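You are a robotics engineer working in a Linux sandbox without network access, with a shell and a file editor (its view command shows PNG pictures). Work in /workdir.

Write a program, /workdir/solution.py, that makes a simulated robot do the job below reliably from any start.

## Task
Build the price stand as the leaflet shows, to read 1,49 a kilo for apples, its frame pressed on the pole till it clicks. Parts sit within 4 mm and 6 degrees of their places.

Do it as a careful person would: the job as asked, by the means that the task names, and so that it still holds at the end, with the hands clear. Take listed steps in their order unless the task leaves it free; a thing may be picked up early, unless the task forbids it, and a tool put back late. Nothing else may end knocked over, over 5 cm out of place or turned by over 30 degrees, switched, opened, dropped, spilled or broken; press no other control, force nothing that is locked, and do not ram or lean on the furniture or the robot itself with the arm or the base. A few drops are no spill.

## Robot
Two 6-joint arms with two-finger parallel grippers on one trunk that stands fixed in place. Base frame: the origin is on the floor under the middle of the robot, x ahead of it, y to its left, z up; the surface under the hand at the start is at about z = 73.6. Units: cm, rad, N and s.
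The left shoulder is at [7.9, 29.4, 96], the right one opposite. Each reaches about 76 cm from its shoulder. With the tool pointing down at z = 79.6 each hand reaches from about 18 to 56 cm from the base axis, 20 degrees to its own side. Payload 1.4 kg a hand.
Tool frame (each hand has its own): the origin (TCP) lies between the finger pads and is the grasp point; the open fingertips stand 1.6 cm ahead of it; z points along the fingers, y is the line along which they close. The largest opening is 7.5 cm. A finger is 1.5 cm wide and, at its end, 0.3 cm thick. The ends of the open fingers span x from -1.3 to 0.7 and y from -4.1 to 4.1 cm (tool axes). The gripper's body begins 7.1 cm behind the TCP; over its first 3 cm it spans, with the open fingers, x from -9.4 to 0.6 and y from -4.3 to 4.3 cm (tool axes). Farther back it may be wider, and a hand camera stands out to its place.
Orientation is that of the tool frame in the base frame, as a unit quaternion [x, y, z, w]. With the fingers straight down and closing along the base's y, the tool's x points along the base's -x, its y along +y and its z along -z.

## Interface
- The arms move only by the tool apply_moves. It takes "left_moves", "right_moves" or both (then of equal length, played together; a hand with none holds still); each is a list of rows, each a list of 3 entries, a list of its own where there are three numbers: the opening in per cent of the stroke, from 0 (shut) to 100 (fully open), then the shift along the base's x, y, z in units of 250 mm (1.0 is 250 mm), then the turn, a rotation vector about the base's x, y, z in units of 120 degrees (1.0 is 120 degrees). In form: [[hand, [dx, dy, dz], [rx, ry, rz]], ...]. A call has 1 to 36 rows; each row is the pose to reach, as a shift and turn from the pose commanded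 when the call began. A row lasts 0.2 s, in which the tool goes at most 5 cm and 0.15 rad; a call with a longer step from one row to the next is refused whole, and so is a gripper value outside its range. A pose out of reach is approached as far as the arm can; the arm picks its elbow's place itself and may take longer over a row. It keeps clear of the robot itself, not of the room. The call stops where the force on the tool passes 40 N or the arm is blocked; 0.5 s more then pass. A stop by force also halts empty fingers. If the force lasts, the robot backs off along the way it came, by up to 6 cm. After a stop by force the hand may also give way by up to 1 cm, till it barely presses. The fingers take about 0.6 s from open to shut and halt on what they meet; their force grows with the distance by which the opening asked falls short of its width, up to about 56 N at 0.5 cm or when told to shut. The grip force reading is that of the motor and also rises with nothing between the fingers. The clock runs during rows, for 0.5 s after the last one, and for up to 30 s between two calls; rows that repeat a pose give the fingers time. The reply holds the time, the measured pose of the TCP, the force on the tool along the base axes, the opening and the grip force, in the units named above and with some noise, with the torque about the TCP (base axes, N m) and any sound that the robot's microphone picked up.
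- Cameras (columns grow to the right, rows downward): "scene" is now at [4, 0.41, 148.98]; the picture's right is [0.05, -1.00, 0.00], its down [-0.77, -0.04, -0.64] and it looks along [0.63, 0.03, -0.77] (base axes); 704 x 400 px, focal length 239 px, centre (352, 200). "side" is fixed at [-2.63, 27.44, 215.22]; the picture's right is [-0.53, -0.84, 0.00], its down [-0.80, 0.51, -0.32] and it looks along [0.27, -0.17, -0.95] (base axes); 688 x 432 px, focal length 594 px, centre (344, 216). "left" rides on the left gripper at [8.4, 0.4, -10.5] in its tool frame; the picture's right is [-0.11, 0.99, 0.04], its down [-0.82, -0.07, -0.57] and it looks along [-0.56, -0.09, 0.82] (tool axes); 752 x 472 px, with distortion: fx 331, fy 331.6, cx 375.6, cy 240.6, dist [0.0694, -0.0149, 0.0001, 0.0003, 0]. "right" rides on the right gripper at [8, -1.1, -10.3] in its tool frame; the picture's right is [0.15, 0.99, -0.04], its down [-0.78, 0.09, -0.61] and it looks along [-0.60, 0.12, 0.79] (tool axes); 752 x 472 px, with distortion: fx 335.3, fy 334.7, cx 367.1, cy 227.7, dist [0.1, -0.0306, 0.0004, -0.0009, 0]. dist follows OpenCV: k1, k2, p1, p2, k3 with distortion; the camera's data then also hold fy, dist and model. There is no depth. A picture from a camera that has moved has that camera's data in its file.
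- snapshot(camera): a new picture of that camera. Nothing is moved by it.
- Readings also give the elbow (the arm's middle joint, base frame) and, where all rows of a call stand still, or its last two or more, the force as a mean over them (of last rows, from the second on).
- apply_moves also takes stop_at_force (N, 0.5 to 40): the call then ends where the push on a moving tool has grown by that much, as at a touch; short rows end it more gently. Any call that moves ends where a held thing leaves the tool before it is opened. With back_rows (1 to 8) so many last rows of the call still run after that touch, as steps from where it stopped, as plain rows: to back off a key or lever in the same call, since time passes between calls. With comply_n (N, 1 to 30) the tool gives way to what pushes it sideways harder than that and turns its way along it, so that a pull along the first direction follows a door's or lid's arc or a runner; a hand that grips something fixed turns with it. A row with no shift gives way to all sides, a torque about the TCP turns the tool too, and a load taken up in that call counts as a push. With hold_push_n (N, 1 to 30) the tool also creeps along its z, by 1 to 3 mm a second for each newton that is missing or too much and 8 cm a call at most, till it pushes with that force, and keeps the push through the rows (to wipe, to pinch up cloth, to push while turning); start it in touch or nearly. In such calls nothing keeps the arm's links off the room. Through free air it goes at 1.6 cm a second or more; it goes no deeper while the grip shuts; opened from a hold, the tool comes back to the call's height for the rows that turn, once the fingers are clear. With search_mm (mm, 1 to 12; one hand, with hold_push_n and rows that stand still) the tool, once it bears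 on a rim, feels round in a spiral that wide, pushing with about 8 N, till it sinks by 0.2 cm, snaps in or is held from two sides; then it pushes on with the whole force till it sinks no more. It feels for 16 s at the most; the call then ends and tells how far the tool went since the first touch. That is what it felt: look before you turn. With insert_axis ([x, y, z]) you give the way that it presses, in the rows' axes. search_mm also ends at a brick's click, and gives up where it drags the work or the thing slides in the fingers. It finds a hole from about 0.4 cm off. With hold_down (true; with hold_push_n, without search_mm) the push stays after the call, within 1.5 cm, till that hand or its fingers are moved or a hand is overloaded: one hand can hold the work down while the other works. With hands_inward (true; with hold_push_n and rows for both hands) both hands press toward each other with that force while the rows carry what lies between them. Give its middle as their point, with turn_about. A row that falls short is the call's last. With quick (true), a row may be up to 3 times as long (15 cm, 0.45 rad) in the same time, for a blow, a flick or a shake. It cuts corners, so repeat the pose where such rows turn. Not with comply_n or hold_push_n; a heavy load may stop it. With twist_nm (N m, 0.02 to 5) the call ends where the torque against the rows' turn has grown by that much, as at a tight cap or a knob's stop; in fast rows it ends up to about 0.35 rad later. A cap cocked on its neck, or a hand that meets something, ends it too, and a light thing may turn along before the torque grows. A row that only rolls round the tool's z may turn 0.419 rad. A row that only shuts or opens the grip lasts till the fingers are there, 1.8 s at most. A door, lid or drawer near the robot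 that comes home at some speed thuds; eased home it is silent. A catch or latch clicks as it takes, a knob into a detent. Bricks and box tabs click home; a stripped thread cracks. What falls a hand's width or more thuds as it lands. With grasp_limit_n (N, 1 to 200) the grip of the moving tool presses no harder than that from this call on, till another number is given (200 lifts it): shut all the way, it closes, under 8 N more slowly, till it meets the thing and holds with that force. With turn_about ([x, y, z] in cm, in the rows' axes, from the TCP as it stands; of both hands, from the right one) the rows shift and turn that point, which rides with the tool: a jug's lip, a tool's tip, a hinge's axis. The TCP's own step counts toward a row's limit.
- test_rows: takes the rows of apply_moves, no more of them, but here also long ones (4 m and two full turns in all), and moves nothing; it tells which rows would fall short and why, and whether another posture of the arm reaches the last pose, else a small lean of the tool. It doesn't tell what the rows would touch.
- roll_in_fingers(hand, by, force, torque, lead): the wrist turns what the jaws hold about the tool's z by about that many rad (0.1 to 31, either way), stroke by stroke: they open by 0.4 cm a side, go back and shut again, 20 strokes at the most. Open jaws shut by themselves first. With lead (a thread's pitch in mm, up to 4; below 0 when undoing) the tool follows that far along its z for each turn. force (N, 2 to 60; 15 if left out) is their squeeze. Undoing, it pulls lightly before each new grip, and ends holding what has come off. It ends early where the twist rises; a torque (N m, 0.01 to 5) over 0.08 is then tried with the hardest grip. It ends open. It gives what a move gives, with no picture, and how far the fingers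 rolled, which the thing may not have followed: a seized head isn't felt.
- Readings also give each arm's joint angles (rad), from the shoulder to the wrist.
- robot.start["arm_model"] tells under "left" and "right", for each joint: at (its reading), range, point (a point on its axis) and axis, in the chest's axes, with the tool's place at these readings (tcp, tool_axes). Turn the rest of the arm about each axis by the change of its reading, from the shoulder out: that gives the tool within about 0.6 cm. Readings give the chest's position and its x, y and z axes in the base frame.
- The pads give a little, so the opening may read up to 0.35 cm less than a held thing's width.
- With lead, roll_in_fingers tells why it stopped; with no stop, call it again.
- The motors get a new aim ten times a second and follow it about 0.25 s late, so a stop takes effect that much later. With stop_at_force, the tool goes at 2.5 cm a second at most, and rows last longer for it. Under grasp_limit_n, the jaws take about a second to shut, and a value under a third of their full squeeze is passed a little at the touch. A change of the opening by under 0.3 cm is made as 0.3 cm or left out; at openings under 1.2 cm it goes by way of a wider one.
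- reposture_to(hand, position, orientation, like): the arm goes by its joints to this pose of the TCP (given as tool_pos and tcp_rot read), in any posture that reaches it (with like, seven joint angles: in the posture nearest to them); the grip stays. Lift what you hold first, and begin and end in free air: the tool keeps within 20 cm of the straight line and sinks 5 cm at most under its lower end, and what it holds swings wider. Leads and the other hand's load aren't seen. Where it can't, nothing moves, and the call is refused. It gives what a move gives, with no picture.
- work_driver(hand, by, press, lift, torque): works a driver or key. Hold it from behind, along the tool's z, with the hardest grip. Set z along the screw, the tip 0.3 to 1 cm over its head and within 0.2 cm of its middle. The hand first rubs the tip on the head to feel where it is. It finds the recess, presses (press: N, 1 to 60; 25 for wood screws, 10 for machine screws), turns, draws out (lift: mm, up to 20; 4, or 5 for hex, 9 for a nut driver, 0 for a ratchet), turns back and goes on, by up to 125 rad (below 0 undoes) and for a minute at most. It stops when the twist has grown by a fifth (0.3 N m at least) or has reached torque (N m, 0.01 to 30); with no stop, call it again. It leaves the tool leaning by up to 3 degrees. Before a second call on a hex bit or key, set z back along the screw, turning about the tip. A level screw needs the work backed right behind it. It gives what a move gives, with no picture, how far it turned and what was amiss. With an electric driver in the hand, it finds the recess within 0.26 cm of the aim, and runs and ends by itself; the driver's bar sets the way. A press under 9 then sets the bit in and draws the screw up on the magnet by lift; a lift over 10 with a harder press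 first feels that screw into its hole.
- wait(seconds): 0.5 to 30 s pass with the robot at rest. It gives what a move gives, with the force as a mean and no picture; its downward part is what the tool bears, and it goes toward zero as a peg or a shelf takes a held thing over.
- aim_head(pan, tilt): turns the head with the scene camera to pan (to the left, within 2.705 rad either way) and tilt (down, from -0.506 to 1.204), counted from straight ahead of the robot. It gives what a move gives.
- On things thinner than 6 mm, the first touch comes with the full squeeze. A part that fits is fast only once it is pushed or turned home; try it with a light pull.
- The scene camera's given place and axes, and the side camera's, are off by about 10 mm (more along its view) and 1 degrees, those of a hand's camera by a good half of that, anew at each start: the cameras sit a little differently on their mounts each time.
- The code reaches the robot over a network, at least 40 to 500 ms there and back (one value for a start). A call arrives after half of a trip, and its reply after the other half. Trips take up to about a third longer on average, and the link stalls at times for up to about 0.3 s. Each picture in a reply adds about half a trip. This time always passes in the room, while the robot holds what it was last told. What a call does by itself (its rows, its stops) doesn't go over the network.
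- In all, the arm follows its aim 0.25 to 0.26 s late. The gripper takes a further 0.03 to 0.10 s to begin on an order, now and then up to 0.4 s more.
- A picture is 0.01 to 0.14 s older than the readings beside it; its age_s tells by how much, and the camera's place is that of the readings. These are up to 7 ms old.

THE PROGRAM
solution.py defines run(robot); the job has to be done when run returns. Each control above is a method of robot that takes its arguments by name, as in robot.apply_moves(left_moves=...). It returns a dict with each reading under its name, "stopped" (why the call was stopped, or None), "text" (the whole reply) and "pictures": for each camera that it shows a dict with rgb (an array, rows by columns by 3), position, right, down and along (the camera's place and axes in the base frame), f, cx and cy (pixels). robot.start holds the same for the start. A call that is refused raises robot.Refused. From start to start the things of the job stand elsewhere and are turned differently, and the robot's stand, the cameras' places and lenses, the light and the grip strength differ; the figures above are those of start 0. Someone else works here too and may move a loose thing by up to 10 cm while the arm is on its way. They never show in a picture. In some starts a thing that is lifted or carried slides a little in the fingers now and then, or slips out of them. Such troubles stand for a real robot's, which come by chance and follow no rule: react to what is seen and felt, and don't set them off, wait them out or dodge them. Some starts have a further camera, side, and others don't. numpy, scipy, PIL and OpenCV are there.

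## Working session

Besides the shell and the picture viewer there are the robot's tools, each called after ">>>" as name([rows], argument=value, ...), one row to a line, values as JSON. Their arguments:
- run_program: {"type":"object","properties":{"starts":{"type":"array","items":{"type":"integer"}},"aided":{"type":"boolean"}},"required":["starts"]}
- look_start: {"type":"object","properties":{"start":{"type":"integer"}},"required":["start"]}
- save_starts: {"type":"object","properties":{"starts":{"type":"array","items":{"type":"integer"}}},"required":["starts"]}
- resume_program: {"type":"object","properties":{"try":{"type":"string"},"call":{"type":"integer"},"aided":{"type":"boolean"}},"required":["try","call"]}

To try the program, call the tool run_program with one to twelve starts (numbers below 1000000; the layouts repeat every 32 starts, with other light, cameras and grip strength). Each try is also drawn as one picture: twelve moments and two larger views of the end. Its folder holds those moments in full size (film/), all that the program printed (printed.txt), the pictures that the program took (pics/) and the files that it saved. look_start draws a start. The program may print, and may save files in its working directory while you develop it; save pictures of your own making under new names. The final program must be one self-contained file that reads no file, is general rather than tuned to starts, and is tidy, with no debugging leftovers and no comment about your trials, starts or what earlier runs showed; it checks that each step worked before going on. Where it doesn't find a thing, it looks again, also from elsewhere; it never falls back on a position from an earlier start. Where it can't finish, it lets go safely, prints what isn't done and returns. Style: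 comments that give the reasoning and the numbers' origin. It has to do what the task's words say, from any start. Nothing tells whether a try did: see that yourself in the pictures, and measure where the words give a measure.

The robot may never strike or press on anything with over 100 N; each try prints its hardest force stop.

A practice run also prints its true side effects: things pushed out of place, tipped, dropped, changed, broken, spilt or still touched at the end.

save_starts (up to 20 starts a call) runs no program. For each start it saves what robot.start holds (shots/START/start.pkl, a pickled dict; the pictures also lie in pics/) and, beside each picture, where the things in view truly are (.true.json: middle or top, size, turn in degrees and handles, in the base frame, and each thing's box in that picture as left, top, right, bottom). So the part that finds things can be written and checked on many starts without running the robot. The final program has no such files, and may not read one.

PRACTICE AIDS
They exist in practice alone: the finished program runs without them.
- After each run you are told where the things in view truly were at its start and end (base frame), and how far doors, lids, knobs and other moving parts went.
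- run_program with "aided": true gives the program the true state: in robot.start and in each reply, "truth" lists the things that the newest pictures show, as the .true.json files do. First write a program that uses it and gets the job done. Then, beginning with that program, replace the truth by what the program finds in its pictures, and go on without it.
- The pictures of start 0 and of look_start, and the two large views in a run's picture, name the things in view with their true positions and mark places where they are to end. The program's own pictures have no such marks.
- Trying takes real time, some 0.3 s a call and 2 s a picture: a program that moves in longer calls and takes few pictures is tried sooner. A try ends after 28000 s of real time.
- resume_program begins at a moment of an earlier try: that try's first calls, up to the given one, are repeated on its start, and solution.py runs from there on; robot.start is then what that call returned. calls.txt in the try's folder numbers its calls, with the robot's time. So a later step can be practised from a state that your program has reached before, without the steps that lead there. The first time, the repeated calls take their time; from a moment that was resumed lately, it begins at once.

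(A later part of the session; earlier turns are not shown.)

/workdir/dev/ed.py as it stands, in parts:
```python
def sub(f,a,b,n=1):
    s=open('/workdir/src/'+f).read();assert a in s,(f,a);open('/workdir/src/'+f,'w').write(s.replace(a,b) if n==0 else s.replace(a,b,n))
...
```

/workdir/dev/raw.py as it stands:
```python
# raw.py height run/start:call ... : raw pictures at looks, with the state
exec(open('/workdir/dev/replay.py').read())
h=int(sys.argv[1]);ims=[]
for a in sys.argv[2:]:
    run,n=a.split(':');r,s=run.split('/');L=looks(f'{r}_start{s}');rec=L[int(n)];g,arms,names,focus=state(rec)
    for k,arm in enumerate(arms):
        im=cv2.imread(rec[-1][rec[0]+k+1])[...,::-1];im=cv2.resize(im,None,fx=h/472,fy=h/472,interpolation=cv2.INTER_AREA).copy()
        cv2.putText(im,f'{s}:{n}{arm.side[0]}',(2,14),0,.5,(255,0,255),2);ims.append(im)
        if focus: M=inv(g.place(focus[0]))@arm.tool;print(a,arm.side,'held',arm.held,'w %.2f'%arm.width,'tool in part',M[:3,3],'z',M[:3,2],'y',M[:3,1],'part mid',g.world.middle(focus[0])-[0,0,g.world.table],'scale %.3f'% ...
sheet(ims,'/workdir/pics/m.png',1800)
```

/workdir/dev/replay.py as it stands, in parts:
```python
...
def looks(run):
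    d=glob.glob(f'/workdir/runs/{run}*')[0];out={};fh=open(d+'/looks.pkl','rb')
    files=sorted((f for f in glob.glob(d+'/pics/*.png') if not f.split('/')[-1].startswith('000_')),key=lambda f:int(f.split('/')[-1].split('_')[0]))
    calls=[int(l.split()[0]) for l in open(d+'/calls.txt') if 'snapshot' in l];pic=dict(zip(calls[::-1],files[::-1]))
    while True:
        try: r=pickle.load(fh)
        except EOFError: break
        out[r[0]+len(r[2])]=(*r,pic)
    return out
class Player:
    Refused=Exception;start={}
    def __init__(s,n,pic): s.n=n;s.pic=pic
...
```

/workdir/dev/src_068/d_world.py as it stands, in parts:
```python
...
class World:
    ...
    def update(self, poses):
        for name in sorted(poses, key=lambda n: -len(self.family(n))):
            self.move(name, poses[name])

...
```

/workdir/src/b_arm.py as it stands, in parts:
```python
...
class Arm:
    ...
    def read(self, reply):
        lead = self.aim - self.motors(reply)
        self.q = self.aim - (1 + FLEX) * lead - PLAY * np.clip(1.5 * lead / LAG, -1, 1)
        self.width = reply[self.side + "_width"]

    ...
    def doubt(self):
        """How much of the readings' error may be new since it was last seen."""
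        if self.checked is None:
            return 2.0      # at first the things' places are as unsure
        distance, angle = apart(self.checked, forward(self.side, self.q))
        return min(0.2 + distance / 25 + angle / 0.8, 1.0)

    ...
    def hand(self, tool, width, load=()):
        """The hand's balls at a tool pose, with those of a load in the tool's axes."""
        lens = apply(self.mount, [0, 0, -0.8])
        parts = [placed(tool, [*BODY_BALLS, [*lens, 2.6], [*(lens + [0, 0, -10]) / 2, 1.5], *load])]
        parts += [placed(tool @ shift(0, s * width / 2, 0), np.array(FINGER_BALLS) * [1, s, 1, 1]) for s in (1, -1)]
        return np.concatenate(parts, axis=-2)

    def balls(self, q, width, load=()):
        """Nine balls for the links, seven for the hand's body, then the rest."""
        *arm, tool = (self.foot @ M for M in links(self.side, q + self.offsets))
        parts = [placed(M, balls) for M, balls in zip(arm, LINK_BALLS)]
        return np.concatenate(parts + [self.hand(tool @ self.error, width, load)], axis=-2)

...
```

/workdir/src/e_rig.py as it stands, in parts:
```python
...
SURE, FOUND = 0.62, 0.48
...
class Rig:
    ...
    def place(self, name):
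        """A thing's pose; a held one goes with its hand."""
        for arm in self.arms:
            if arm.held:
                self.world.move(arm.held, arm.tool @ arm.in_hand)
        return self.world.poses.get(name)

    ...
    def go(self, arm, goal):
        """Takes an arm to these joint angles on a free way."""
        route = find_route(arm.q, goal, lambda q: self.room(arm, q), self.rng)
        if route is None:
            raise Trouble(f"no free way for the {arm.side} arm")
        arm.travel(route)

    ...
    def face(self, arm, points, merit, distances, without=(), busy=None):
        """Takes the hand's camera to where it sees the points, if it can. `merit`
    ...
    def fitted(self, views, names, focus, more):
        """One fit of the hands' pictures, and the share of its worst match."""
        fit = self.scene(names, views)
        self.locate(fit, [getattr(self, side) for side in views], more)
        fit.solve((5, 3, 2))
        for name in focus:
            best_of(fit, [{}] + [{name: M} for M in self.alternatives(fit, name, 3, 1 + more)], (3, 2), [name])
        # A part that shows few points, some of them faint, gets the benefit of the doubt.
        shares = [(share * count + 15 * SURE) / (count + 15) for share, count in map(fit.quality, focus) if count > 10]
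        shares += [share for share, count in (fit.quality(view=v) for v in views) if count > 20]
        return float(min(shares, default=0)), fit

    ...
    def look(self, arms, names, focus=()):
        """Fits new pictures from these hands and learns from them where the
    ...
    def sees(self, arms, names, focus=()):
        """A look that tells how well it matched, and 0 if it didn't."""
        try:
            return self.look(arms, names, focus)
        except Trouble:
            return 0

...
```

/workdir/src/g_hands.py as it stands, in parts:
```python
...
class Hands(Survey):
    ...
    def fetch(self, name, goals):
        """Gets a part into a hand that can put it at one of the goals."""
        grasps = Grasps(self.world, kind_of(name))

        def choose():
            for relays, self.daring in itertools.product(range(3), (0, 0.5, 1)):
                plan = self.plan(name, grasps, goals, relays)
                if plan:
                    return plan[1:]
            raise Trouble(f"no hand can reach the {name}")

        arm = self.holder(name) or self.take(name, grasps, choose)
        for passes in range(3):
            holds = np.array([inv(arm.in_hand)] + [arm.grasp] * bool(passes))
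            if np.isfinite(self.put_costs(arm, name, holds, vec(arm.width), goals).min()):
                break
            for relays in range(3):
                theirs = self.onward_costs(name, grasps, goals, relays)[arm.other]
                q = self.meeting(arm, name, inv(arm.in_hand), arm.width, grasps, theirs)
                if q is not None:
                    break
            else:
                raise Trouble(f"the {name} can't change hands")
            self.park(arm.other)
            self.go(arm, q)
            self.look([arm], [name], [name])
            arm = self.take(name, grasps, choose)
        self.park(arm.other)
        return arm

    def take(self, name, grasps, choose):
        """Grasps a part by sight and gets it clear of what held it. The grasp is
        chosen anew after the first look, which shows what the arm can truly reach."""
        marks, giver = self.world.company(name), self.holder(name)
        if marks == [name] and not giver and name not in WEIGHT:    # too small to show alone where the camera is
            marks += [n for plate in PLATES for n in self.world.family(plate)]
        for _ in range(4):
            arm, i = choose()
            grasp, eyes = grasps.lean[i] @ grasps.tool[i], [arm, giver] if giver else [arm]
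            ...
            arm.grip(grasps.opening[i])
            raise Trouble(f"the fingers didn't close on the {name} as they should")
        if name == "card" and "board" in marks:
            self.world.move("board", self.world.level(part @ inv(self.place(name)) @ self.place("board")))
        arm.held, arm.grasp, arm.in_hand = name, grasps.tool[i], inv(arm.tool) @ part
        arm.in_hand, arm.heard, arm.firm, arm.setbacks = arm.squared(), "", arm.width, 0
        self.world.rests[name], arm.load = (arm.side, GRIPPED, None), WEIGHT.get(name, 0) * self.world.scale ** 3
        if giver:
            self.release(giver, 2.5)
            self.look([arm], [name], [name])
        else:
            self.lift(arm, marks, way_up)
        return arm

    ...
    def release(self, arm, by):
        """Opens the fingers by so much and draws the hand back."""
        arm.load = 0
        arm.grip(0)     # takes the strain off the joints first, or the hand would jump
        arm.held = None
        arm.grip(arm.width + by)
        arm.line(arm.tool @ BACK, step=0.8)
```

View /workdir/pics/m.png

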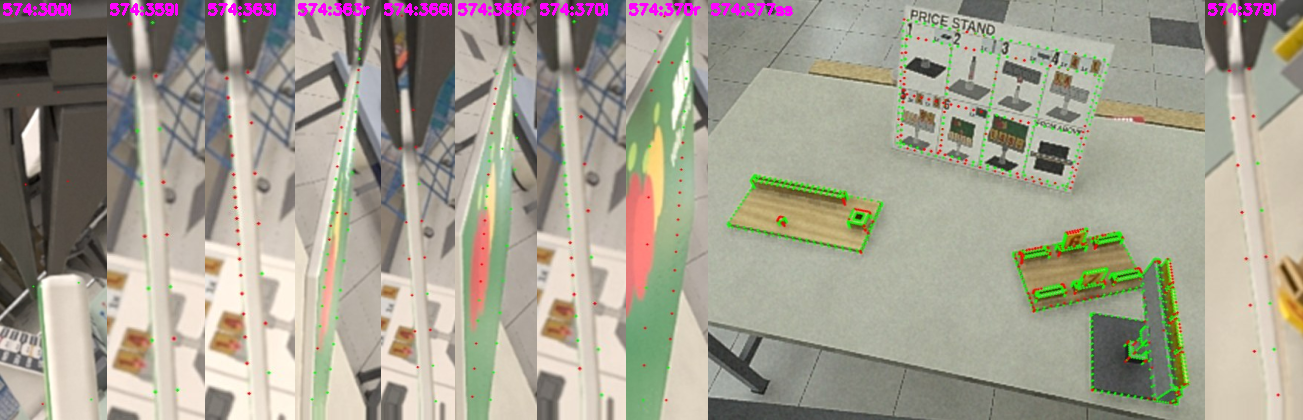

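```bash
cd /workdir && cat src/c_vision.py; cat dev/cardho.py
```

```text
# ------------------------------------------------------------- edge fitting

class Shape:
    """A rigid thing made of boxes (x0, x1, y0, y1, z0, z1, rounding), with
    points along the edges that the boxes really form together."""

    def __init__(self, boxes, scale=1.0, step=0.4):
        boxes = np.array(boxes, float) * scale
        self.lo, self.hi = boxes[:, 0:6:2], boxes[:, 1:6:2]
        eye, found = np.eye(3), []
        for k, (lo, hi) in enumerate(zip(self.lo, self.hi)):
            for a in range(3):
                b, c = (a + 1) % 3, (a + 2) % 3
                length = hi[a] - lo[a]
                # Long edges are sampled thinly, so that short ones count too.
                n = int(np.ceil(min(length / step, 2.2 * np.sqrt(length / step))))
                for sb, sc in ((-1, -1), (-1, 1), (1, -1), (1, 1)):
                    u = np.tile((1 + sb * eye[b] + sc * eye[c]) / 2, (n, 1))
                    u[:, a] = (np.arange(n) + 0.5) / n
                    found.append(np.c_[np.full(n, k), u,
                                       np.tile(np.r_[eye[a], sb * eye[b], sc * eye[c]], (n, 1))])
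        found = np.vstack(found)
        k, u = found[:, 0].astype(int), found[:, 1:4]
        points = self.lo[k] + u * (self.hi[k] - self.lo[k])
        n1, n2 = found[:, 7:10], found[:, 10:13]
        # An outer edge has solid in one of the four quadrants round it only.
        keep = ~np.any([self.holds(points + 0.02 * (i * n1 + j * n2))
                        for i, j in ((1, 1), (1, -1), (-1, 1))], axis=0)
        self.box, self.u = k[keep], u[keep]
        self.points, self.tangents = points[keep], found[keep, 4:7]
        self.n1, self.n2, self.round = n1[keep], n2[keep], boxes[k[keep], 6]
        self.middle = (self.lo.min(0) + self.hi.max(0)) / 2

    def holds(self, points):
        p = points[:, None]
        return np.any(np.all((p > self.lo) & (p < self.hi), axis=2), axis=1)

    def hides(self, eye, points, margin=0.0):
        """Which of the points lie behind the boxes, seen from the eye."""
        ray = points - eye
        ray = np.where(np.abs(ray) < 1e-9, 1e-9, ray)[:, None]
        a, b = (self.lo - margin - eye) / ray, (self.hi + margin - eye) / ray
        enter, leave = np.minimum(a, b).max(2), np.maximum(a, b).min(2)
        return np.any((enter < leave) & (enter < 1) & (leave > 0), axis=1)

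    def edges(self, eye):
        """Visible edge points, their tangents, weights and numbers. An outline
        lies where the line of sight grazes the rounding; a crease between two
        visible faces is fainter and counts less."""
        sight = eye - self.points
        sight /= norm(sight, axis=1)[:, None]
        f1, f2 = np.sum(sight * self.n1, 1), np.sum(sight * self.n2, 1)
        outline = (f1 > 0) != (f2 > 0)
        both = self.n1 + self.n2
        out = np.abs(f2)[:, None] * self.n1 + np.abs(f1)[:, None] * self.n2
        out = np.where(outline[:, None], out, both)
        out /= np.maximum(norm(out, axis=1), 1e-9)[:, None]
        points = self.points + self.round[:, None] * (out - both)
        i = np.flatnonzero(outline | (np.minimum(f1, f2) > 0.12))
        i = i[~self.hides(eye, self.points[i] + 0.01 * both[i])]
        weight = np.where(outline[i], 1.0, np.where(self.round[i] > 0.1, 0.1, 0.5))
        return points[i], self.tangents[i], weight, i


class Outline:
    """Polylines in space that are always in plain view."""

    def __init__(self, lines, step=0.15):
        parts = []
        for line in lines:
            for a, b in zip(line, line[1:]):
                n = int(np.clip(norm(b - a) / step, 2, 14))
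                t = (np.arange(n)[:, None] + 1) / (n + 1)
                parts.append(np.c_[a + t * (b - a), np.tile(unit(b - a), (n, 1))])
        self.points, self.tangents = np.hsplit(np.vstack(parts), 2)
        self.middle = self.points.mean(0)

    def hides(self, eye, points, margin=0.0):
        return np.zeros(len(points), bool)

    def edges(self, eye):
        return self.points, self.tangents, np.ones(len(self.points)), np.arange(len(self.points))


class Solid:
    """The convex hull of some corners; it only hides things."""

    def __init__(self, corners):
        self.planes = ConvexHull(corners).equations

    def hides(self, eye, points, margin=0.0):
        outside, closing = self.planes @ np.r_[eye, 1] - margin, (eye - points) @ self.planes[:, :3].T
        t = outside / np.where(np.abs(closing) < 1e-9, 1e-9, closing)
        return np.where(closing > -1e-9, t, 0).max(1).clip(0) < np.where(closing > -1e-9, 1, t).min(1).clip(None, 1)


class Balls:
    """Balls (x, y, z, radius); they only hide things."""

    def __init__(self, balls):
        self.balls = np.asarray(balls, float)

    def hides(self, eye, points, margin=0.0):
        ray, to = points - eye, self.balls[:, :3] - eye
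        t = np.clip(ray @ to.T / np.sum(ray ** 2, axis=1)[:, None], 0, 1)
        return np.any(norm(t[..., None] * ray[:, None] - to, axis=2) < self.balls[:, 3] + margin, axis=1)


class View:
    """A picture freed of distortion, with its gradients."""

    def __init__(self, picture):
        self.focal = vec(picture["f"], picture.get("fy", picture["f"]))
        self.centre = vec(picture["cx"], picture["cy"])
        self.rgb = np.ascontiguousarray(picture["rgb"])
        self.height, self.width = self.rgb.shape[:2]
        self.free = np.zeros((self.height, self.width), np.uint8)
        self.free[3:-3, 3:-3] = 1
        if "dist" in picture:
            K = np.eye(3)
            K[[0, 1], [0, 1]], K[:2, 2] = self.focal, self.centre
            maps = cv2.initUndistortRectifyMap(K, np.asarray(picture["dist"], float), None, K,
                                               (self.width, self.height), cv2.CV_32FC1)
            self.rgb = cv2.remap(self.rgb, *maps, cv2.INTER_CUBIC, borderMode=cv2.BORDER_REPLICATE)
            self.free = cv2.remap(self.free, *maps, cv2.INTER_NEAREST)
        # Gradients are taken relative to the local brightness, so that edges on
        # dark parts count, whatever the exposure.
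        image = cv2.GaussianBlur(self.rgb.astype(np.float32), (0, 0), 0.6)
        level = cv2.GaussianBlur(image.mean(2), (0, 0), 5)[..., None] + 0.25 * image.mean()
        self.gx = cv2.Sobel(image, cv2.CV_32F, 1, 0) / (8 * level)
        self.gy = cv2.Sobel(image, cv2.CV_32F, 0, 1) / (8 * level)
        self.maps = {}

    def project(self, points):
        """Pixels of points given in the camera's axes."""
        return points[..., :2] / np.maximum(points[..., 2:], 0.5) * self.focal + self.centre

    def rays(self, pixels):
        flat = (np.asarray(pixels, float) - self.centre) / self.focal
        return np.concatenate([flat, np.ones_like(flat[..., :1])], axis=-1)

    def usable(self, pixels):
        x = np.clip(np.round(pixels[..., 0]), 0, self.width - 1).astype(int)
        y = np.clip(np.round(pixels[..., 1]), 0, self.height - 1).astype(int)
        return self.free[y, x] > 0

    def sample(self, image, pixels):
        pixels = pixels.astype(np.float32)
        return cv2.remap(image, pixels[..., 0], pixels[..., 1], cv2.INTER_LINEAR)

    def profile(self, pixels, normals, reach):
        """Edge strength along each normal, in half pixels out to the reach."""
        steps = np.arange(-2 * reach - 1, 2 * reach + 2) / 2
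        along = np.c_[-normals[:, 1], normals[:, 0]]
        line = pixels[:, None] + steps[None, :, None] * normals[:, None]
        gx, gy = (sum(self.sample(g, line + k * along[:, None]) for k in (-1.5, 0, 1.5)) / 3
                  for g in (self.gx, self.gy))
        nx, ny = normals[:, 0, None, None], normals[:, 1, None, None]
        across, askew = norm(gx * nx + gy * ny, axis=2), norm(gy * nx - gx * ny, axis=2)
        return steps, np.maximum(across - askew, 0) * self.usable(line)

    def edge_maps(self, spread):
        """For 12 directions, how well an edge within `spread` px matches."""
        if spread not in self.maps:
            gx, gy = (cv2.GaussianBlur(g, (0, 0), 0.8) for g in (self.gx, self.gy))
            xx, xy, yy = (gx * gx).sum(2), (gx * gy).sum(2), (gy * gy).sum(2)
            size, angle = np.sqrt(xx + yy), np.arctan2(2 * xy, xx - yy) / 2
            good = size ** 2 / (size ** 2 + (2 * EDGE) ** 2) * self.free
            maps = []
            for k in range(12):
                m = good * np.exp(-(wrap(angle - k * np.pi / 12, np.pi) / 0.25) ** 2)
                m = cv2.dilate(m.astype(np.float32), np.ones((spread | 1, spread | 1), np.uint8))
                m = cv2.GaussianBlur(m, (0, 0), spread / 2)
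                maps.append(np.where(self.free > 0, m, 0.2).astype(np.float32))
            self.maps[spread] = np.stack(maps)
        return self.maps[spread]

    def support(self, poses, points, tangents):
        """How well each edge point matches, at each pose in the camera's axes."""
        pixels = self.project(apply(poses, points))
        step = self.project(apply(poses, points + 0.05 * tangents)) - pixels
        k = np.round(np.arctan2(step[..., 0], -step[..., 1]) * 12 / np.pi).astype(int) % 12
        x, y = np.moveaxis(np.clip(pixels + 0.5, 0, [self.width - 1, self.height - 1]).astype(int), -1, 0)
        return self.edge_maps(3)[k, y, x]


EDGE = 0.025    # relative gradient of a faint but real edge; grain stays under half of it


class Fit:
    """Least squares over the poses of cameras and things. Edges seen in the
    pictures and soft ties between poses (what the readings say) pull on them."""

    def __init__(self):
        self.poses = {"base": np.eye(4)}
        self.views, self.bodies, self.ties, self.blocks = {}, {}, [], []
        self.found = {}

    def add_view(self, name, view, M):
        self.views[name], self.poses[name] = view, M

    def add_body(self, name, shape, M, on=None, views=None):
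        """A thing to look for. With `on` it rides rigidly on that other pose."""
        self.bodies[name] = (shape, on or name, inv(self.poses[on]) @ M if on else np.eye(4), views)
        if not on:
            self.poses[name] = M

    def add_block(self, shape, M, margin, on="base", views=None):
        """A thing that only hides others."""
        self.blocks.append((shape, on, inv(self.poses[on]) @ M, margin, views))

    def tie(self, a, b, sigma, relative=None, at=None):
        """Holds b near its pose relative to a: sigma is three lengths and three
        angles, in b's axes or in those of the pose `at` that rides on b."""
        relative = inv(self.poses[a]) @ self.poses[b] if relative is None else relative
        weight = np.diag(1 / np.asarray(sigma, float))
        self.ties.append((a, b, inv(relative), weight if at is None else weight @ adjoint(inv(at))))

    def place(self, name):
        if name in self.bodies:
            return self.poses[self.bodies[name][1]] @ self.bodies[name][2]
        return self.poses[name]

    def visible(self, v, name, M=None):
        """Edge points of a body in a view: in its carrier's and the camera's
        axes, pixels, normals, weights and numbers."""
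        view, camera = self.views[v], self.poses[v]
        shape, _, offset, _ = self.bodies[name]
        M = self.place(name) if M is None else M
        points, tangents, weight, index = shape.edges(apply(inv(M), camera[:3, 3]))
        seen = inv(camera) @ M
        local = apply(seen, points)
        pixels = view.project(local)
        step = view.project(local + 0.05 * tangents @ seen[:3, :3].T) - pixels
        length = norm(step, axis=1)
        # An edge that points almost at the camera has no direction in the picture.
        keep = view.usable(pixels) & (local[:, 2] > 2) & (length * local[:, 2] > 0.0125 * view.focal[0])
        others = [(b[0], self.place(n), 0.04) for n, b in self.bodies.items()
                  if n != name and (b[3] is None or v in b[3])]
        others += [(b[0], self.poses[b[1]] @ b[2], b[3]) for b in self.blocks if b[4] is None or v in b[4]]
        for other, at, margin in others:
            i = np.flatnonzero(keep)
            into = inv(at)
            keep[i] = ~other.hides(apply(into, camera[:3, 3]), apply(into @ M, points[i]), margin)
        normals = np.c_[-step[:, 1], step[:, 0]] / np.maximum(length, 1e-9)[:, None]
        return [x[keep] for x in (apply(offset, points), local, pixels, normals, weight, index)]

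    def rate(self, name, poses):
        """How well a body's edges match at each of many poses that show it from
        much the same side as its present one."""
        shape, _, offset, views = self.bodies[name]
        hits, total = np.zeros(len(poses)), 8
        for v in views or self.views:
            points, _, _, _, weight, index = self.visible(v, name)
            every = len(points) // 120 + 1
            points, weight, index = apply(inv(offset), points[::every]), weight[::every], index[::every]
            hits += self.views[v].support(inv(self.poses[v]) @ poses, points, shape.tangents[index]) @ weight
            total += weight.sum()
        return hits / total

    def match(self, reach):
        """Pairs each visible edge point with the likeliest edge on its normal."""
        self.found = {}
        for v, view in self.views.items():
            for name, (_, _, _, views) in self.bodies.items():
                if views is not None and v not in views:
                    continue
                points, local, pixels, normals, weight, index = self.visible(v, name)
                if not len(points):
                    continue
                steps, s = view.profile(pixels, normals, reach)
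                peak = (s[:, 1:-1] >= s[:, :-2]) & (s[:, 1:-1] > s[:, 2:]) & (s[:, 1:-1] > 0.4 * EDGE)
                good = s[:, 1:-1] / (s[:, 1:-1] + 2 * EDGE)
                k = np.argmax(peak * good * np.exp(-(steps[1:-1] / reach) ** 2), axis=1)
                i = np.arange(len(k))
                a, b, c = s[i, k], s[i, k + 1], s[i, k + 2]
                offset = steps[k + 1] + np.clip((a - c) / np.minimum(a - 2 * b + c, -1e-9), -1, 1) / 4
                strength = peak[i, k] * b ** 2 / (b ** 2 + EDGE ** 2)
                self.found[v, name] = dict(points=points, normals=normals, weight=weight, index=index,
                                           target=pixels + offset[:, None] * normals,
                                           strength=strength, miss=-offset, near=np.maximum(13 / local[:, 2], 1))

    def solve(self, reaches=(6, 4, 3, 2, 2)):
        names = [n for n in self.poses if n != "base"]
        slot = {n: slice(6 * i, 6 * i + 6) for i, n in enumerate(names)}
        for reach in reaches:
            self.match(reach)
            for soft in (reach / 2, reach / 3, reach / 4):
                H, g = 1e-6 * np.eye(6 * len(names)), np.zeros(6 * len(names))
                for residual, jacobians in self.terms(soft):
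                    jacobians = [(slot[n], J) for n, J in jacobians if n in slot]
                    for i, Ji in jacobians:
                        g[i] += Ji.T @ residual
                        for j, Jj in jacobians:
                            H[i, j] += Ji.T @ Jj
                step = -np.linalg.solve(H, g)
                for n in names:
                    self.poses[n] = self.poses[n] @ untwist(step[slot[n]])
        return self

    def terms(self, soft):
        for a, b, back, weight in self.ties:
            relative = inv(self.poses[a]) @ self.poses[b]
            yield weight @ twist(back @ relative), [(b, weight), (a, -weight @ adjoint(inv(relative)))]
        for (v, name), m in self.found.items():
            view, carrier = self.views[v], self.bodies[name][1]
            seen = inv(self.poses[v]) @ self.poses[carrier]
            local = apply(seen, m["points"])
            m["miss"] = np.sum((view.project(local) - m["target"]) * m["normals"], axis=1)
            # Neighbouring points err alike, so each counts as if 1 px uncertain.
            w = np.sqrt(m["weight"] * m["strength"]) / (1 + (m["miss"] / (1.5 * soft)) ** 2)
            z = np.maximum(local[:, 2:], 0.5)
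            d = m["normals"] * view.focal / z
            d = np.c_[d, -np.sum(d * local[:, :2], axis=1) / z[:, 0]] * w[:, None]
            e = d @ seen[:3, :3]
            yield w * m["miss"], [(v, -np.c_[d, np.cross(local, d)]),
                                  (carrier, np.c_[e, np.cross(m["points"], e)])]

    def quality(self, name=None, view=None):
        """Share of the visible edge points that have an edge within about a
        pixel or, from close by, 0.4 mm; and their weighted number."""
        ms = [m for (v, n), m in self.found.items() if name in (None, n) and view in (None, v)]
        total = sum(m["weight"].sum() for m in ms)
        hits = sum(np.sum(m["weight"] * m["strength"] * np.exp(-(m["miss"] / m["near"]) ** 2)) for m in ms)
        return hits / max(total, 8), total


def search(fit, v, names, doubt, rng, best):
    """Coarse search for the camera's true pose. It is swung at random round what
    it sees, each such try is slid across the picture, and the slide becomes a turn.
    The better tries are then jiggled, ever less, into their best match."""
    view, camera, hits = fit.views[v], fit.poses[v], []
    seen = [fit.visible(v, n) for n in names]
    local, normals, weight = (np.concatenate([s[k] for s in seen]) for k in (1, 3, 4))
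    tangents = np.vstack([fit.bodies[n][0].tangents[s[5]] @ (inv(fit.place(n)) @ camera)[:3, :3] for n, s in zip(names, seen)])
    if len(local) < 8:
        return []
    every, reach = len(local) // 150 + 1, int(10 + 40 * doubt)
    local, normals, tangents, weight = local[::every], normals[::every], tangents[::every], weight[::every]
    k = np.round(np.arctan2(normals[:, 1], normals[:, 0]) * 12 / np.pi).astype(int) % 12
    maps, slides, middle = view.edge_maps(5), np.arange(-reach, reach + 1, 2), local.mean(0)
    penalty = 0.05 * (slides[:, None] ** 2 + slides ** 2) / reach ** 2
    for size in np.linspace(0, 1.3, int(20 + 80 * doubt)) ** 0.5:
        x = size * doubt * rng.normal(size=4)
        change = turn(0.04 * x[:3], middle) @ shift(*0.7 * x[3] * unit(middle))
        pixels = view.project(apply(change, local))
        # A turn of the camera moves the picture's rim farther than its middle.
        gain = 1 + view.rays(pixels)[:, :2] ** 2
        x = np.clip(pixels[:, :1] + gain[:, :1] * slides + 0.5, 0, view.width - 1).astype(int)
        y = np.clip(pixels[:, 1:] + gain[:, 1:] * slides + 0.5, 0, view.height - 1).astype(int)
        score = np.tensordot(weight / weight.sum(), maps[k[:, None, None], y[:, :, None], x[:, None, :]], 1) - penalty
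        i, j = np.unravel_index(score.argmax(), score.shape)
        hits.append((score[i, j], penalty[i, j], turn([-slides[i] / view.focal[1], slides[j] / view.focal[0], 0]) @ change))
    _, penalties, changes = map(np.array, zip(*sorted(hits, key=lambda hit: -hit[0])[:8 + 2 * best]))
    for size in (1, 0.8, 0.6, 0.4, 0.3):
        x = rng.normal(size=(len(changes), 150, 6)) * np.linspace(0, size, 150)[:, None] * (0.15, 0.15, 0.4, 0.02, 0.02, 0.02)
        tries = changes[:, None] @ pose(p=middle + x[..., :3]) @ rx(x[..., 3]) @ ry(x[..., 4]) @ rz(x[..., 5]) @ shift(*-middle)
        scores = view.support(tries, local, tangents) @ weight / weight.sum()
        changes = tries[range(len(tries)), scores.argmax(1)]
    return list(camera @ inv(changes[np.argsort(penalties - scores.max(1))[:best]]))


def best_of(fit, starts, reaches=(6, 4, 3, 2), names=(None,), view=None, trust=0.003):
    """Solves the fit from several sets of first guesses and keeps the best: each
    named thing counts alike, with the matches that it has beyond chance. The strain
    on the ties counts against that, by `trust`."""
    origin, results = dict(fit.poses), []
    for guess in starts:
        fit.poses = {**origin, **guess}
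        fit.solve(reaches)
        strain = sum(r @ r for (r, _), _ in zip(fit.terms(1), fit.ties))
        results.append(([fit.quality(n, view) for n in names], strain, fit.poses))
    qualities, strains, poses = zip(*results)
    share, count = np.transpose(qualities)
    matches = (share - 0.3) * count / (count.max(1, keepdims=True) + 8)
    fit.poses = poses[np.argmax(matches.mean(0) - trust * np.array(strains))]
    return fit.solve((2, 2))


# card handovers: correction by the first look against the error found later
exec(open('/workdir/dev/replay.py').read())
for d in sorted(sum((glob.glob(f'/workdir/runs/{r}_*') for r in sys.argv[1:]),[])):
    run=d.split('/')[-1]
    try: L=looks(run)
    except Exception: continue
    ns=sorted(L);first=None
    for k,n in enumerate(ns[:-1]):
        rec=L[n]
        if rec[3]==['card'] and len(rec[2])==2:
            g,arms,_,_=state(rec)
            if arms[0].doubt>0.5:
                g2=state(L[ns[k+1]])[0];a,b=arms;a2,b2=getattr(g2,a.side),getattr(g2,b.side)
                c0=inv(b.tool@b.in_hand)@a.tool;c1=inv(b2.true(b.q)@b2.in_hand)@a2.true(a.q)
                first=n;print(run,n,'doubt %.2f %.2f'%(a.doubt,b.doubt),'taker in card: look moved',(c1-c0)[:3,3],np.degrees(twist(c1@inv(c0))[3:]).round(1))
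        elif first and 'card' in rec[4] and len(rec[2])==2:
            g,arms,_,_=state(rec);a=arms[0];g2=state(L[ns[min(k+2,len(ns)-1)]])[0];a2=getattr(g2,a.side)
            if a2.held=='card': print('      ',n,'later moved',(inv(a2.in_hand)-inv(a.in_hand))[:3,3],np.degrees(twist(inv(a2.in_hand)@a.in_hand)[3:]).round(1))
            first=None
```

```bash
cd /workdir && python3 dev/raw.py 400 069/574:363 069/574:370 069/574:300
```

```text
Traceback (most recent call last):
  File "/workdir/dev/raw.py", line 7, in <module>
    im=cv2.imread(rec[-1][rec[0]+k+1])[...,::-1];im=cv2.resize(im,None,fx=h/472,fy=h/472,interpolation=cv2.INTER_AREA).copy()
                  ~~~~~~~^^^^^^^^^^^^
KeyError: 362
```

View /workdir/pics/m.png

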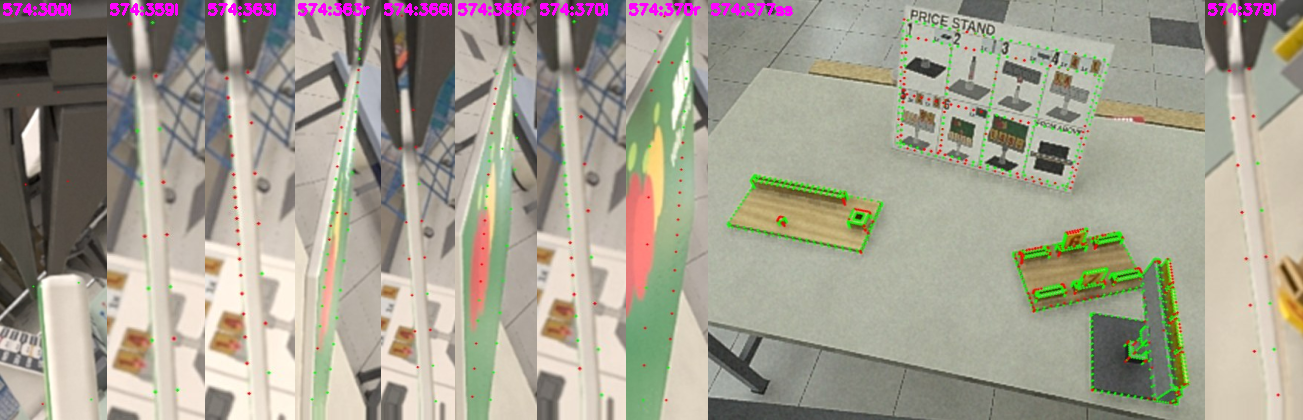

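```bash
cd /workdir && grep -n snapshot runs/069_start574/calls.txt | tail -12 | cut -c1-80; ls runs/069_start574/pics | grep png | tail -12; grep -n "look\[3[67]" runs/069_start574/log.txt | cut -c1-40; sed -n 279,286p runs/069_start574/calls.txt | cut -c1-80
```

```text
346:346 871.6 s snapshot
347:347 871.7 s snapshot
357:357 882.9 s snapshot
361:361 894.7 s snapshot
364:364 905.9 s snapshot
365:365 906.0 s snapshot
367:367 910.3 s snapshot
368:368 910.4 s snapshot
371:371 914.7 s snapshot
372:372 914.8 s snapshot
379:379 938.2 s snapshot
381:381 949.2 s snapshot
390_left.png
391_right.png
401_left.png
406_left.png
409_right.png
410_left.png
412_right.png
413_left.png
416_right.png
417_left.png
424_scene.png
426_left.png
91: look[363] r+l doubt[1.0, 0.85] 3.7s 
93: look[366] r+l doubt[0.39, 0.2] 3.1s 
96: look[370] r+l doubt[0.39, 0.2] 2.9s 
129: look[379] l doubt[1.0] 1.2s S[0.38,
279 644.0 s snapshot
280 644.1 s snapshot
281 644.9 s reposture_to
282 645.7 s reposture_to
283 673.7 s apply_moves
284 681.0 s apply_moves
285 681.0 s snapshot
286 699.9 s apply_moves
```

```bash
cd /workdir && python3 - <<'E'
s=open('dev/replay.py').read()
s=s.replace("""        out[r[0]+len(r[2])]=(*r,pic)
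""","""        out[r[0]+len(r[2])]=(*r,pic)
    old=dict(pic);o=max(range(4),key=lambda o:sum(v in old.get(r[0]+k+1+o,'').split('/')[-1] for r in out.values() for k,v in enumerate(r[2])))
    pic.clear();pic.update({n-o:f for n,f in old.items()})
""")
open('dev/replay.py','w').write(s)
E
python3 dev/raw.py 370 069/574:363 069/574:370 069/574:300
```

```text
069/574:363 right held None w 3.14 tool in part [-7.57  0.19 16.01] z [ 0.5   0.01 -0.87] y [-0.    1.    0.01] part mid [43.25  3.95 35.98] scale 1.055 mount [ 0.07  0.13 -0.64  0.21 -0.39 -0.2 ]
069/574:363 left held card w 0.30 tool in part [ 8.19  0.01 10.74] z [-0.71  0.01 -0.7 ] y [ 0.   -1.   -0.01] part mid [43.25  3.95 35.98] scale 1.055 mount [-0.43  0.27 -0.07 -0.34 -0.16  0.36]
069/574:370 right held None w 3.14 tool in part [-4.55  0.38 10.76] z [ 0.5   0.01 -0.87] y [0.   1.   0.01] part mid [43.43  3.84 36.07] scale 1.055 mount [ 0.07  0.13 -0.64  0.21 -0.39 -0.2 ]
069/574:370 left held card w 0.30 tool in part [ 8.36  0.04 10.73] z [-0.71  0.   -0.7 ] y [-0. -1. -0.] part mid [43.43  3.84 36.07] scale 1.055 mount [-0.43  0.27 -0.07 -0.34 -0.16  0.36]
069/574:300 left held card w 0.32 tool in part [ 0.14 -0.03 10.38] z [-0.87 -0.01 -0.5 ] y [ 0.   -1.    0.01] part mid [38.48  3.47 36.19] scale 1.055 mount [-0.43  0.27 -0.07 -0.34 -0.16  0.36]
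```

View /workdir/pics/m.png

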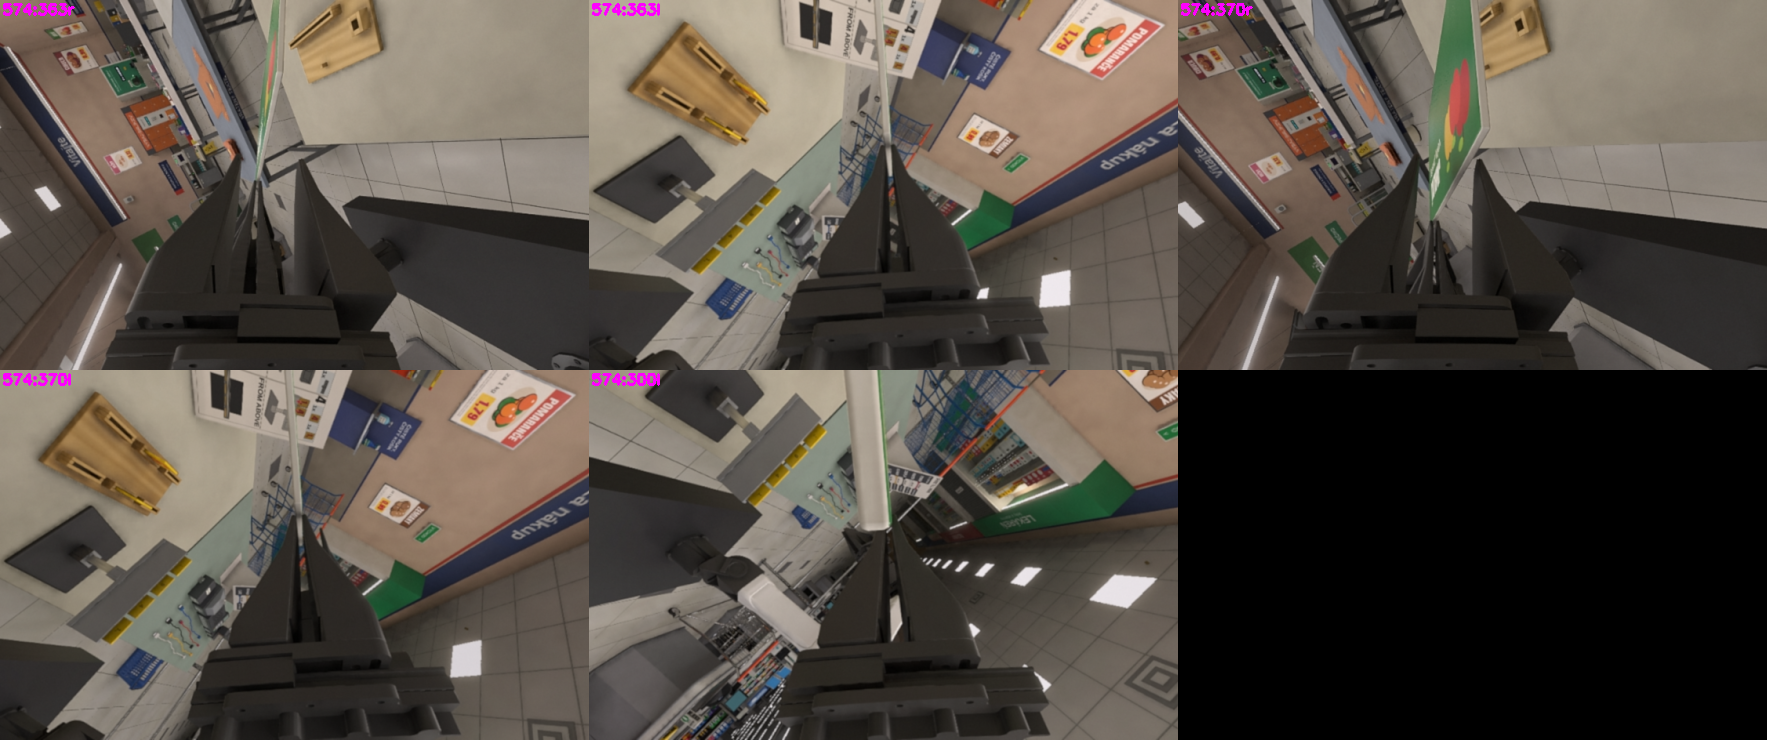

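```bash
cd /workdir && cat > /tmp/e4.py <<'E'
exec(open('/workdir/dev/ed.py').read())
sub('g_hands.py','''            self.go(arm, q)
            self.look([arm], [name], [name])
            arm = self.take''','''            self.go(arm, q)
            self.size_up(arm)
            arm = self.take''')
sub('g_hands.py','''    def take(self, name, grasps, choose):''','''    def size_up(self, arm):
        """Looks how a part sits in its hand. The hand that holds the card sees
        only an edge of it, so the other one looks at its face."""
        name, part = arm.held, self.place(arm.held)
        if name != "card":
            self.look([arm], [name], [name])
        elif self.face(arm.other, self.world.balls(name, part)[::4, :3], lambda u: min(abs(u @ part[:3, 1]), 0.8), (24, 30, 36), [name]):
            self.look([arm, arm.other], [name], [name])

    def take(self, name, grasps, choose):''')
sub('g_hands.py','''            self.release(giver, 2.5)
            self.look([arm], [name], [name])''','''            self.release(giver, 2.5)
            self.sees([arm], [name], [name])''')
sub('e_rig.py','''        # A part that shows few points, some of them faint, gets the benefit of the doubt.
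''','''        # A part that shows few points, some of them faint, gets the benefit of the doubt,
        # and so does a held one where there is nothing to see at all.
''')
sub('e_rig.py','min(shares, default=0)','min(shares, default=FOUND * any(map(self.holder, focus)))')
E
python3 /tmp/e4.py; dev/build.sh dev/harness.py dev/x_go.py dev/quiet.py
```

```text
2518 solution.py
```

>>> resume_program(try="068_start574", call=280)

```text
start 574: the program ran to its end; ended at 1030 s after 127 calls; force stops 0; side effects: none; picture: runs/070_start574/film.png
truly, at the start (base frame, cm): price stand foot middle [48.9, 5.4, 76.6], turned -101.0 degrees; square pole middle [57.9, 24.0, 80.4], turned 105.0 degrees; figure one tile middle [45.8, -26.8, 78.9], turned -71.0 degrees; figure four tile middle [53.4, -24.1, 78.9], turned -71.0 degrees; figure nine tile middle [40.9, -12.7, 78.9], turned -71.0 degrees; kilo tile middle [48.8, -9.9, 78.9], turned -71.0 degrees; apple card middle [60.5, 39.3, 82.4], turned -82.0 degrees; price frame middle [46.4, 27.8, 76.7], turned -20.0 degrees; figure seven tile middle [43.4, -19.7, 78.9], turned -71.0 degrees; parts board middle [56.3, 35.6, 76.7], turned -82.0 degrees; tile rack middle [47.2, -18.4, 76.3], turned -71.0 degrees; figure six tile middle [51.2, -17.0, 78.9], turned -71.0 degrees
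truly, at the end (base frame, cm): price stand foot middle [31.5, -26.4, 76.6], turned -4.0 degrees; square pole middle [31.5, -26.4, 80.2], turned -4.0 degrees; figure one tile middle [24.3, -26.5, 88.9], turned -4.0 degrees; figure four tile middle [29.0, -26.8, 88.9], turned -4.0 degrees; figure nine tile middle [33.8, -27.1, 88.9], turned -4.0 degrees; kilo tile middle [38.6, -27.4, 88.9], turned -4.0 degrees; apple card middle [31.5, -26.0, 92.4], turned -4.0 degrees; price frame middle [31.5, -26.4, 86.8], turned -4.0 degrees; figure seven tile middle [43.4, -19.6, 78.9], turned -71.0 degrees; tile rack middle [47.4, -18.3, 76.3], turned -72.0 degrees; figure six tile middle [51.3, -17.0, 78.9], turned -71.0 degrees
```

```bash
cd /workdir && grep -v "^   mv\|cand" runs/070_start574/log.txt | cut -c1-230 | head -60
```

```text
(np.float64(0.004857088337565929), '/workdir/runs/068_start574/looks.pkl') 278
===== card
== checkpoint before_card at call 280
time 2
 look[283] l doubt[1.0] 2.7s S[0.64] board:0.80 card:0.65 dl[ 0.44  0.09  0.29 -0.97  0.28 -0.08] d_card[ 0.08  0.08  0.01  0.65  0.99 -0.96]
 look[285] l doubt[0.37] 1.4s S[0.71] board:0.76 card:0.76 dl[-0.33 -0.16 -0.23  0.21 -0.45 -0.36] d_card[-0.3  -0.4  -0.04 -0.31  0.25  0.34]
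 look[290] l doubt[0.38] 1.4s S[0.76] board:0.87 card:0.83 dl[ 0.02 -0.01  0.07  0.15  0.28 -0.28] d_card[ 0.22 -0.05  0.01  0.35 -0.23  0.01]
 look[296] l doubt[0.44] 1.3s S[0.75] card:0.83 board:0.00 dl[-0. -0.  0.  0. -0. -0.] d_card[-0.24  0.05  0.01  0.03  2.08  0.08]
 look[301] l+r doubt[1.0, 1.0] 3.7s S[0.75] card:0.76/0.85 dl[ 0.08  0.41 -0.12  1.24 -0.46  0.14] dr[ 0.24 -0.3  -0.21 -0.23  0.59 -0.57] d_card[ 0.22 -0.31  0.02  0.65  1.61 -1.21]
 look[304] r+l doubt[1.0, 0.2] 3.2s S[0.6, 0.61] card:0.61/0.86 dr[-0.2  -0.11 -0.07 -1.1  -0.62  1.13] dl[ 0.   -0.    0.01 -0.04 -0.    0.05] d_card[-0.63 -0.02 -0.21 -0.11  3.81 -0.05]
 look[307] r+l doubt[0.51, 0.2] 2.8s S[0.66] card:0.66/0.86 dr[ 0.02  0.02 -0.    0.42  0.03 -0.5 ] dl[-0.    0.   -0.    0.06 -0.   -0.08] d_card[ 0.03  0.02  0.02  0.13 -0.01  0.01]
 look[310] r+l doubt[0.38, 0.2] 3.2s S[0.6, 0.6] card:0.60/0.93 dr[ 0.07 -0.08  0.07  0.15  0.03  0.06] dl[-0.02 -0.02 -0.02  0.02 -0.05 -0.01] d_card[-0.25  0.03  0.15  0.02  1.31 -0.02]
 look[323] r doubt[0.24] 1.2s S[0.64] card:0.65 dr[-0.  0.  0. -0. -0. -0.] d_card[ 0.66 -0.04  0.48 -0.28 -2.98  0.12]
 look[330] r+l doubt[1.0, 1.0] 3.6s S[0.74] card:0.75/0.78 dr[-0.1  -0.27  0.25  1.   -0.99 -0.47] dl[-0.04  0.24 -0.3   0.09 -0.08 -0.27] d_card[ 0.74 -0.53  0.29 -1.1  -3.05 -0.56]
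 look[333] l+r doubt[1.0, 0.2] 2.3s S[0.77] card:0.82/0.78 dl[-0.06 -0.34  0.1  -0.16 -0.29  0.09] dr[ 0.    0.01  0.   -0.05  0.02  0.02] d_card[ 0.61  0.    0.29  0.07 -1.76  0.24]
 look[336] l+r doubt[0.35, 0.2] 2.3s S[0.76] card:0.86/0.76 dl[-0.02  0.05  0.03  0.38 -0.01  0.18] dr[ 0.01 -0.02  0.01  0.17  0.03 -0.11] d_card[ 0.16 -0.06 -0.06 -0.28  0.08 -0.03]
 look[339] l+r doubt[0.34, 0.2] 2.5s S[0.7] card:0.70/0.84 dl[-0.01 -0.05  0.01  0.02 -0.02 -0.05] dr[ 0.    0.02  0.   -0.07  0.02 -0.01] d_card[ 0.19  0.04  0.02  0.18 -0.11 -0.09]
 look[352] l doubt[0.22] 1.2s S[0.79] card:0.90 dl[-0.  0.  0.  0. -0.  0.] d_card[ 0.01  0.01  0.04 -0.15 -0.3   0.14]
 look[358] l+r doubt[0.85, 1.0] 3.5s S[0.65] card:0.65/0.94 dl[ 0.2  -0.08 -0.19  0.65  0.1  -0.02] dr[ 0.23  0.15 -0.3  -0.83  0.98 -0.96] d_card[ 0.1  -0.06 -0.34  0.52  0.63 -0.43]
 look[362] r+l doubt[1.0, 0.2] 2.3s S[0.76] card:0.76/0.98 dr[-0.1  -0.08 -0.14  0.46 -0.61 -0.05] dl[ 0.    0.   -0.01  0.    0.01  0.  ] d_card[-0.03  0.   -0.03  0.01  0.64  0.03]
 look[365] r+l doubt[0.36, 0.2] 2.8s S[0.56, 0.66] card:0.66/0.98 dr[ 0.   -0.19  0.02  0.2  -0.02  0.02] dl[-0.    0.06  0.   -0.12  0.01 -0.07] d_card[-0.01  0.06  0.06 -0.16  0.35 -0.02]
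 look[370] r+l doubt[0.35, 0.2] 2.4s S[0.7] card:0.70/0.98 dr[ 0.02  0.06  0.02 -0.1   0.14  0.09] dl[-0.   -0.02  0.01 -0.   -0.03  0.02] d_card[ 0.07 -0.03  0.05 -0.01 -1.64  0.04]
 look[381] r doubt[0.23] 1.1s S[0.74] card:0.84 dr[ 0. -0. -0.  0.  0. -0.] d_card[-0.14  0.01  0.18 -0.06  0.72  0.02]
== checkpoint card at call 384
 look[387] r+l doubt[1.0, 1.0] 6.3s S[0.65] foot:0.87/0.97 pole:0.57/0.00 frame:0.75/0.72 nine:0.47/0.92 one:0.70/0.00 kilo:0.63/0.84 four:0.48/0.97 card:0.64/0.73 dr[ 0.27 -0.16 -0.27  0.02  0.34 -0.19] dl[ 0.18  0.06 -0.26 -0.44
off [-1.02  0.21 10.4   0.14  4.7  -0.48]
 look[390] r+l doubt[0.32, 0.2] 31.0s S[0.53, 0.57, 0.42, 0.4, 0.38, 0.38, 0.39, 0.38] foot:0.87/0.98 pole:0.54/0.00 frame:0.74/0.73 nine:0.63/0.92 one:0.51/0.00 kilo:0.56/0.86 four:0.49/0.95 card:0.52/0.66 dr[-0.09 -0.02  0.1  -0
off [-0.41  0.36  7.48  0.33  5.39 -0.24]
 look[397] r+l doubt[0.52, 0.2] 4.7s S[0.63] foot:0.87/0.90 pole:0.51/0.00 frame:0.75/0.81 nine:0.00/0.94 one:0.39/0.43 kilo:0.00/0.70 four:0.00/0.83 card:0.58/0.73 dr[-0.05  0.08  0.27 -0.2   0.12  0.26] dl[ 0.02 -0.02  0.03  0.0
off [ 0.23  0.02  2.41  1.17 -0.69 -0.04]
try 2 [ 0.23  0.02 -2.49]
 look[405] r+l doubt[0.33, 0.2] 5.3s S[0.57, 0.57] foot:0.99/0.87 pole:0.00/0.54 frame:0.67/0.74 card:0.63/0.51 nine:0.79/0.00 one:0.75/0.37 kilo:0.74/0.00 four:0.74/0.00 dr[ 0.07  0.02  0.04  0.34  0.12 -0.09] dl[-0.01  0.01  0.0
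height 0.07
calls 405
```

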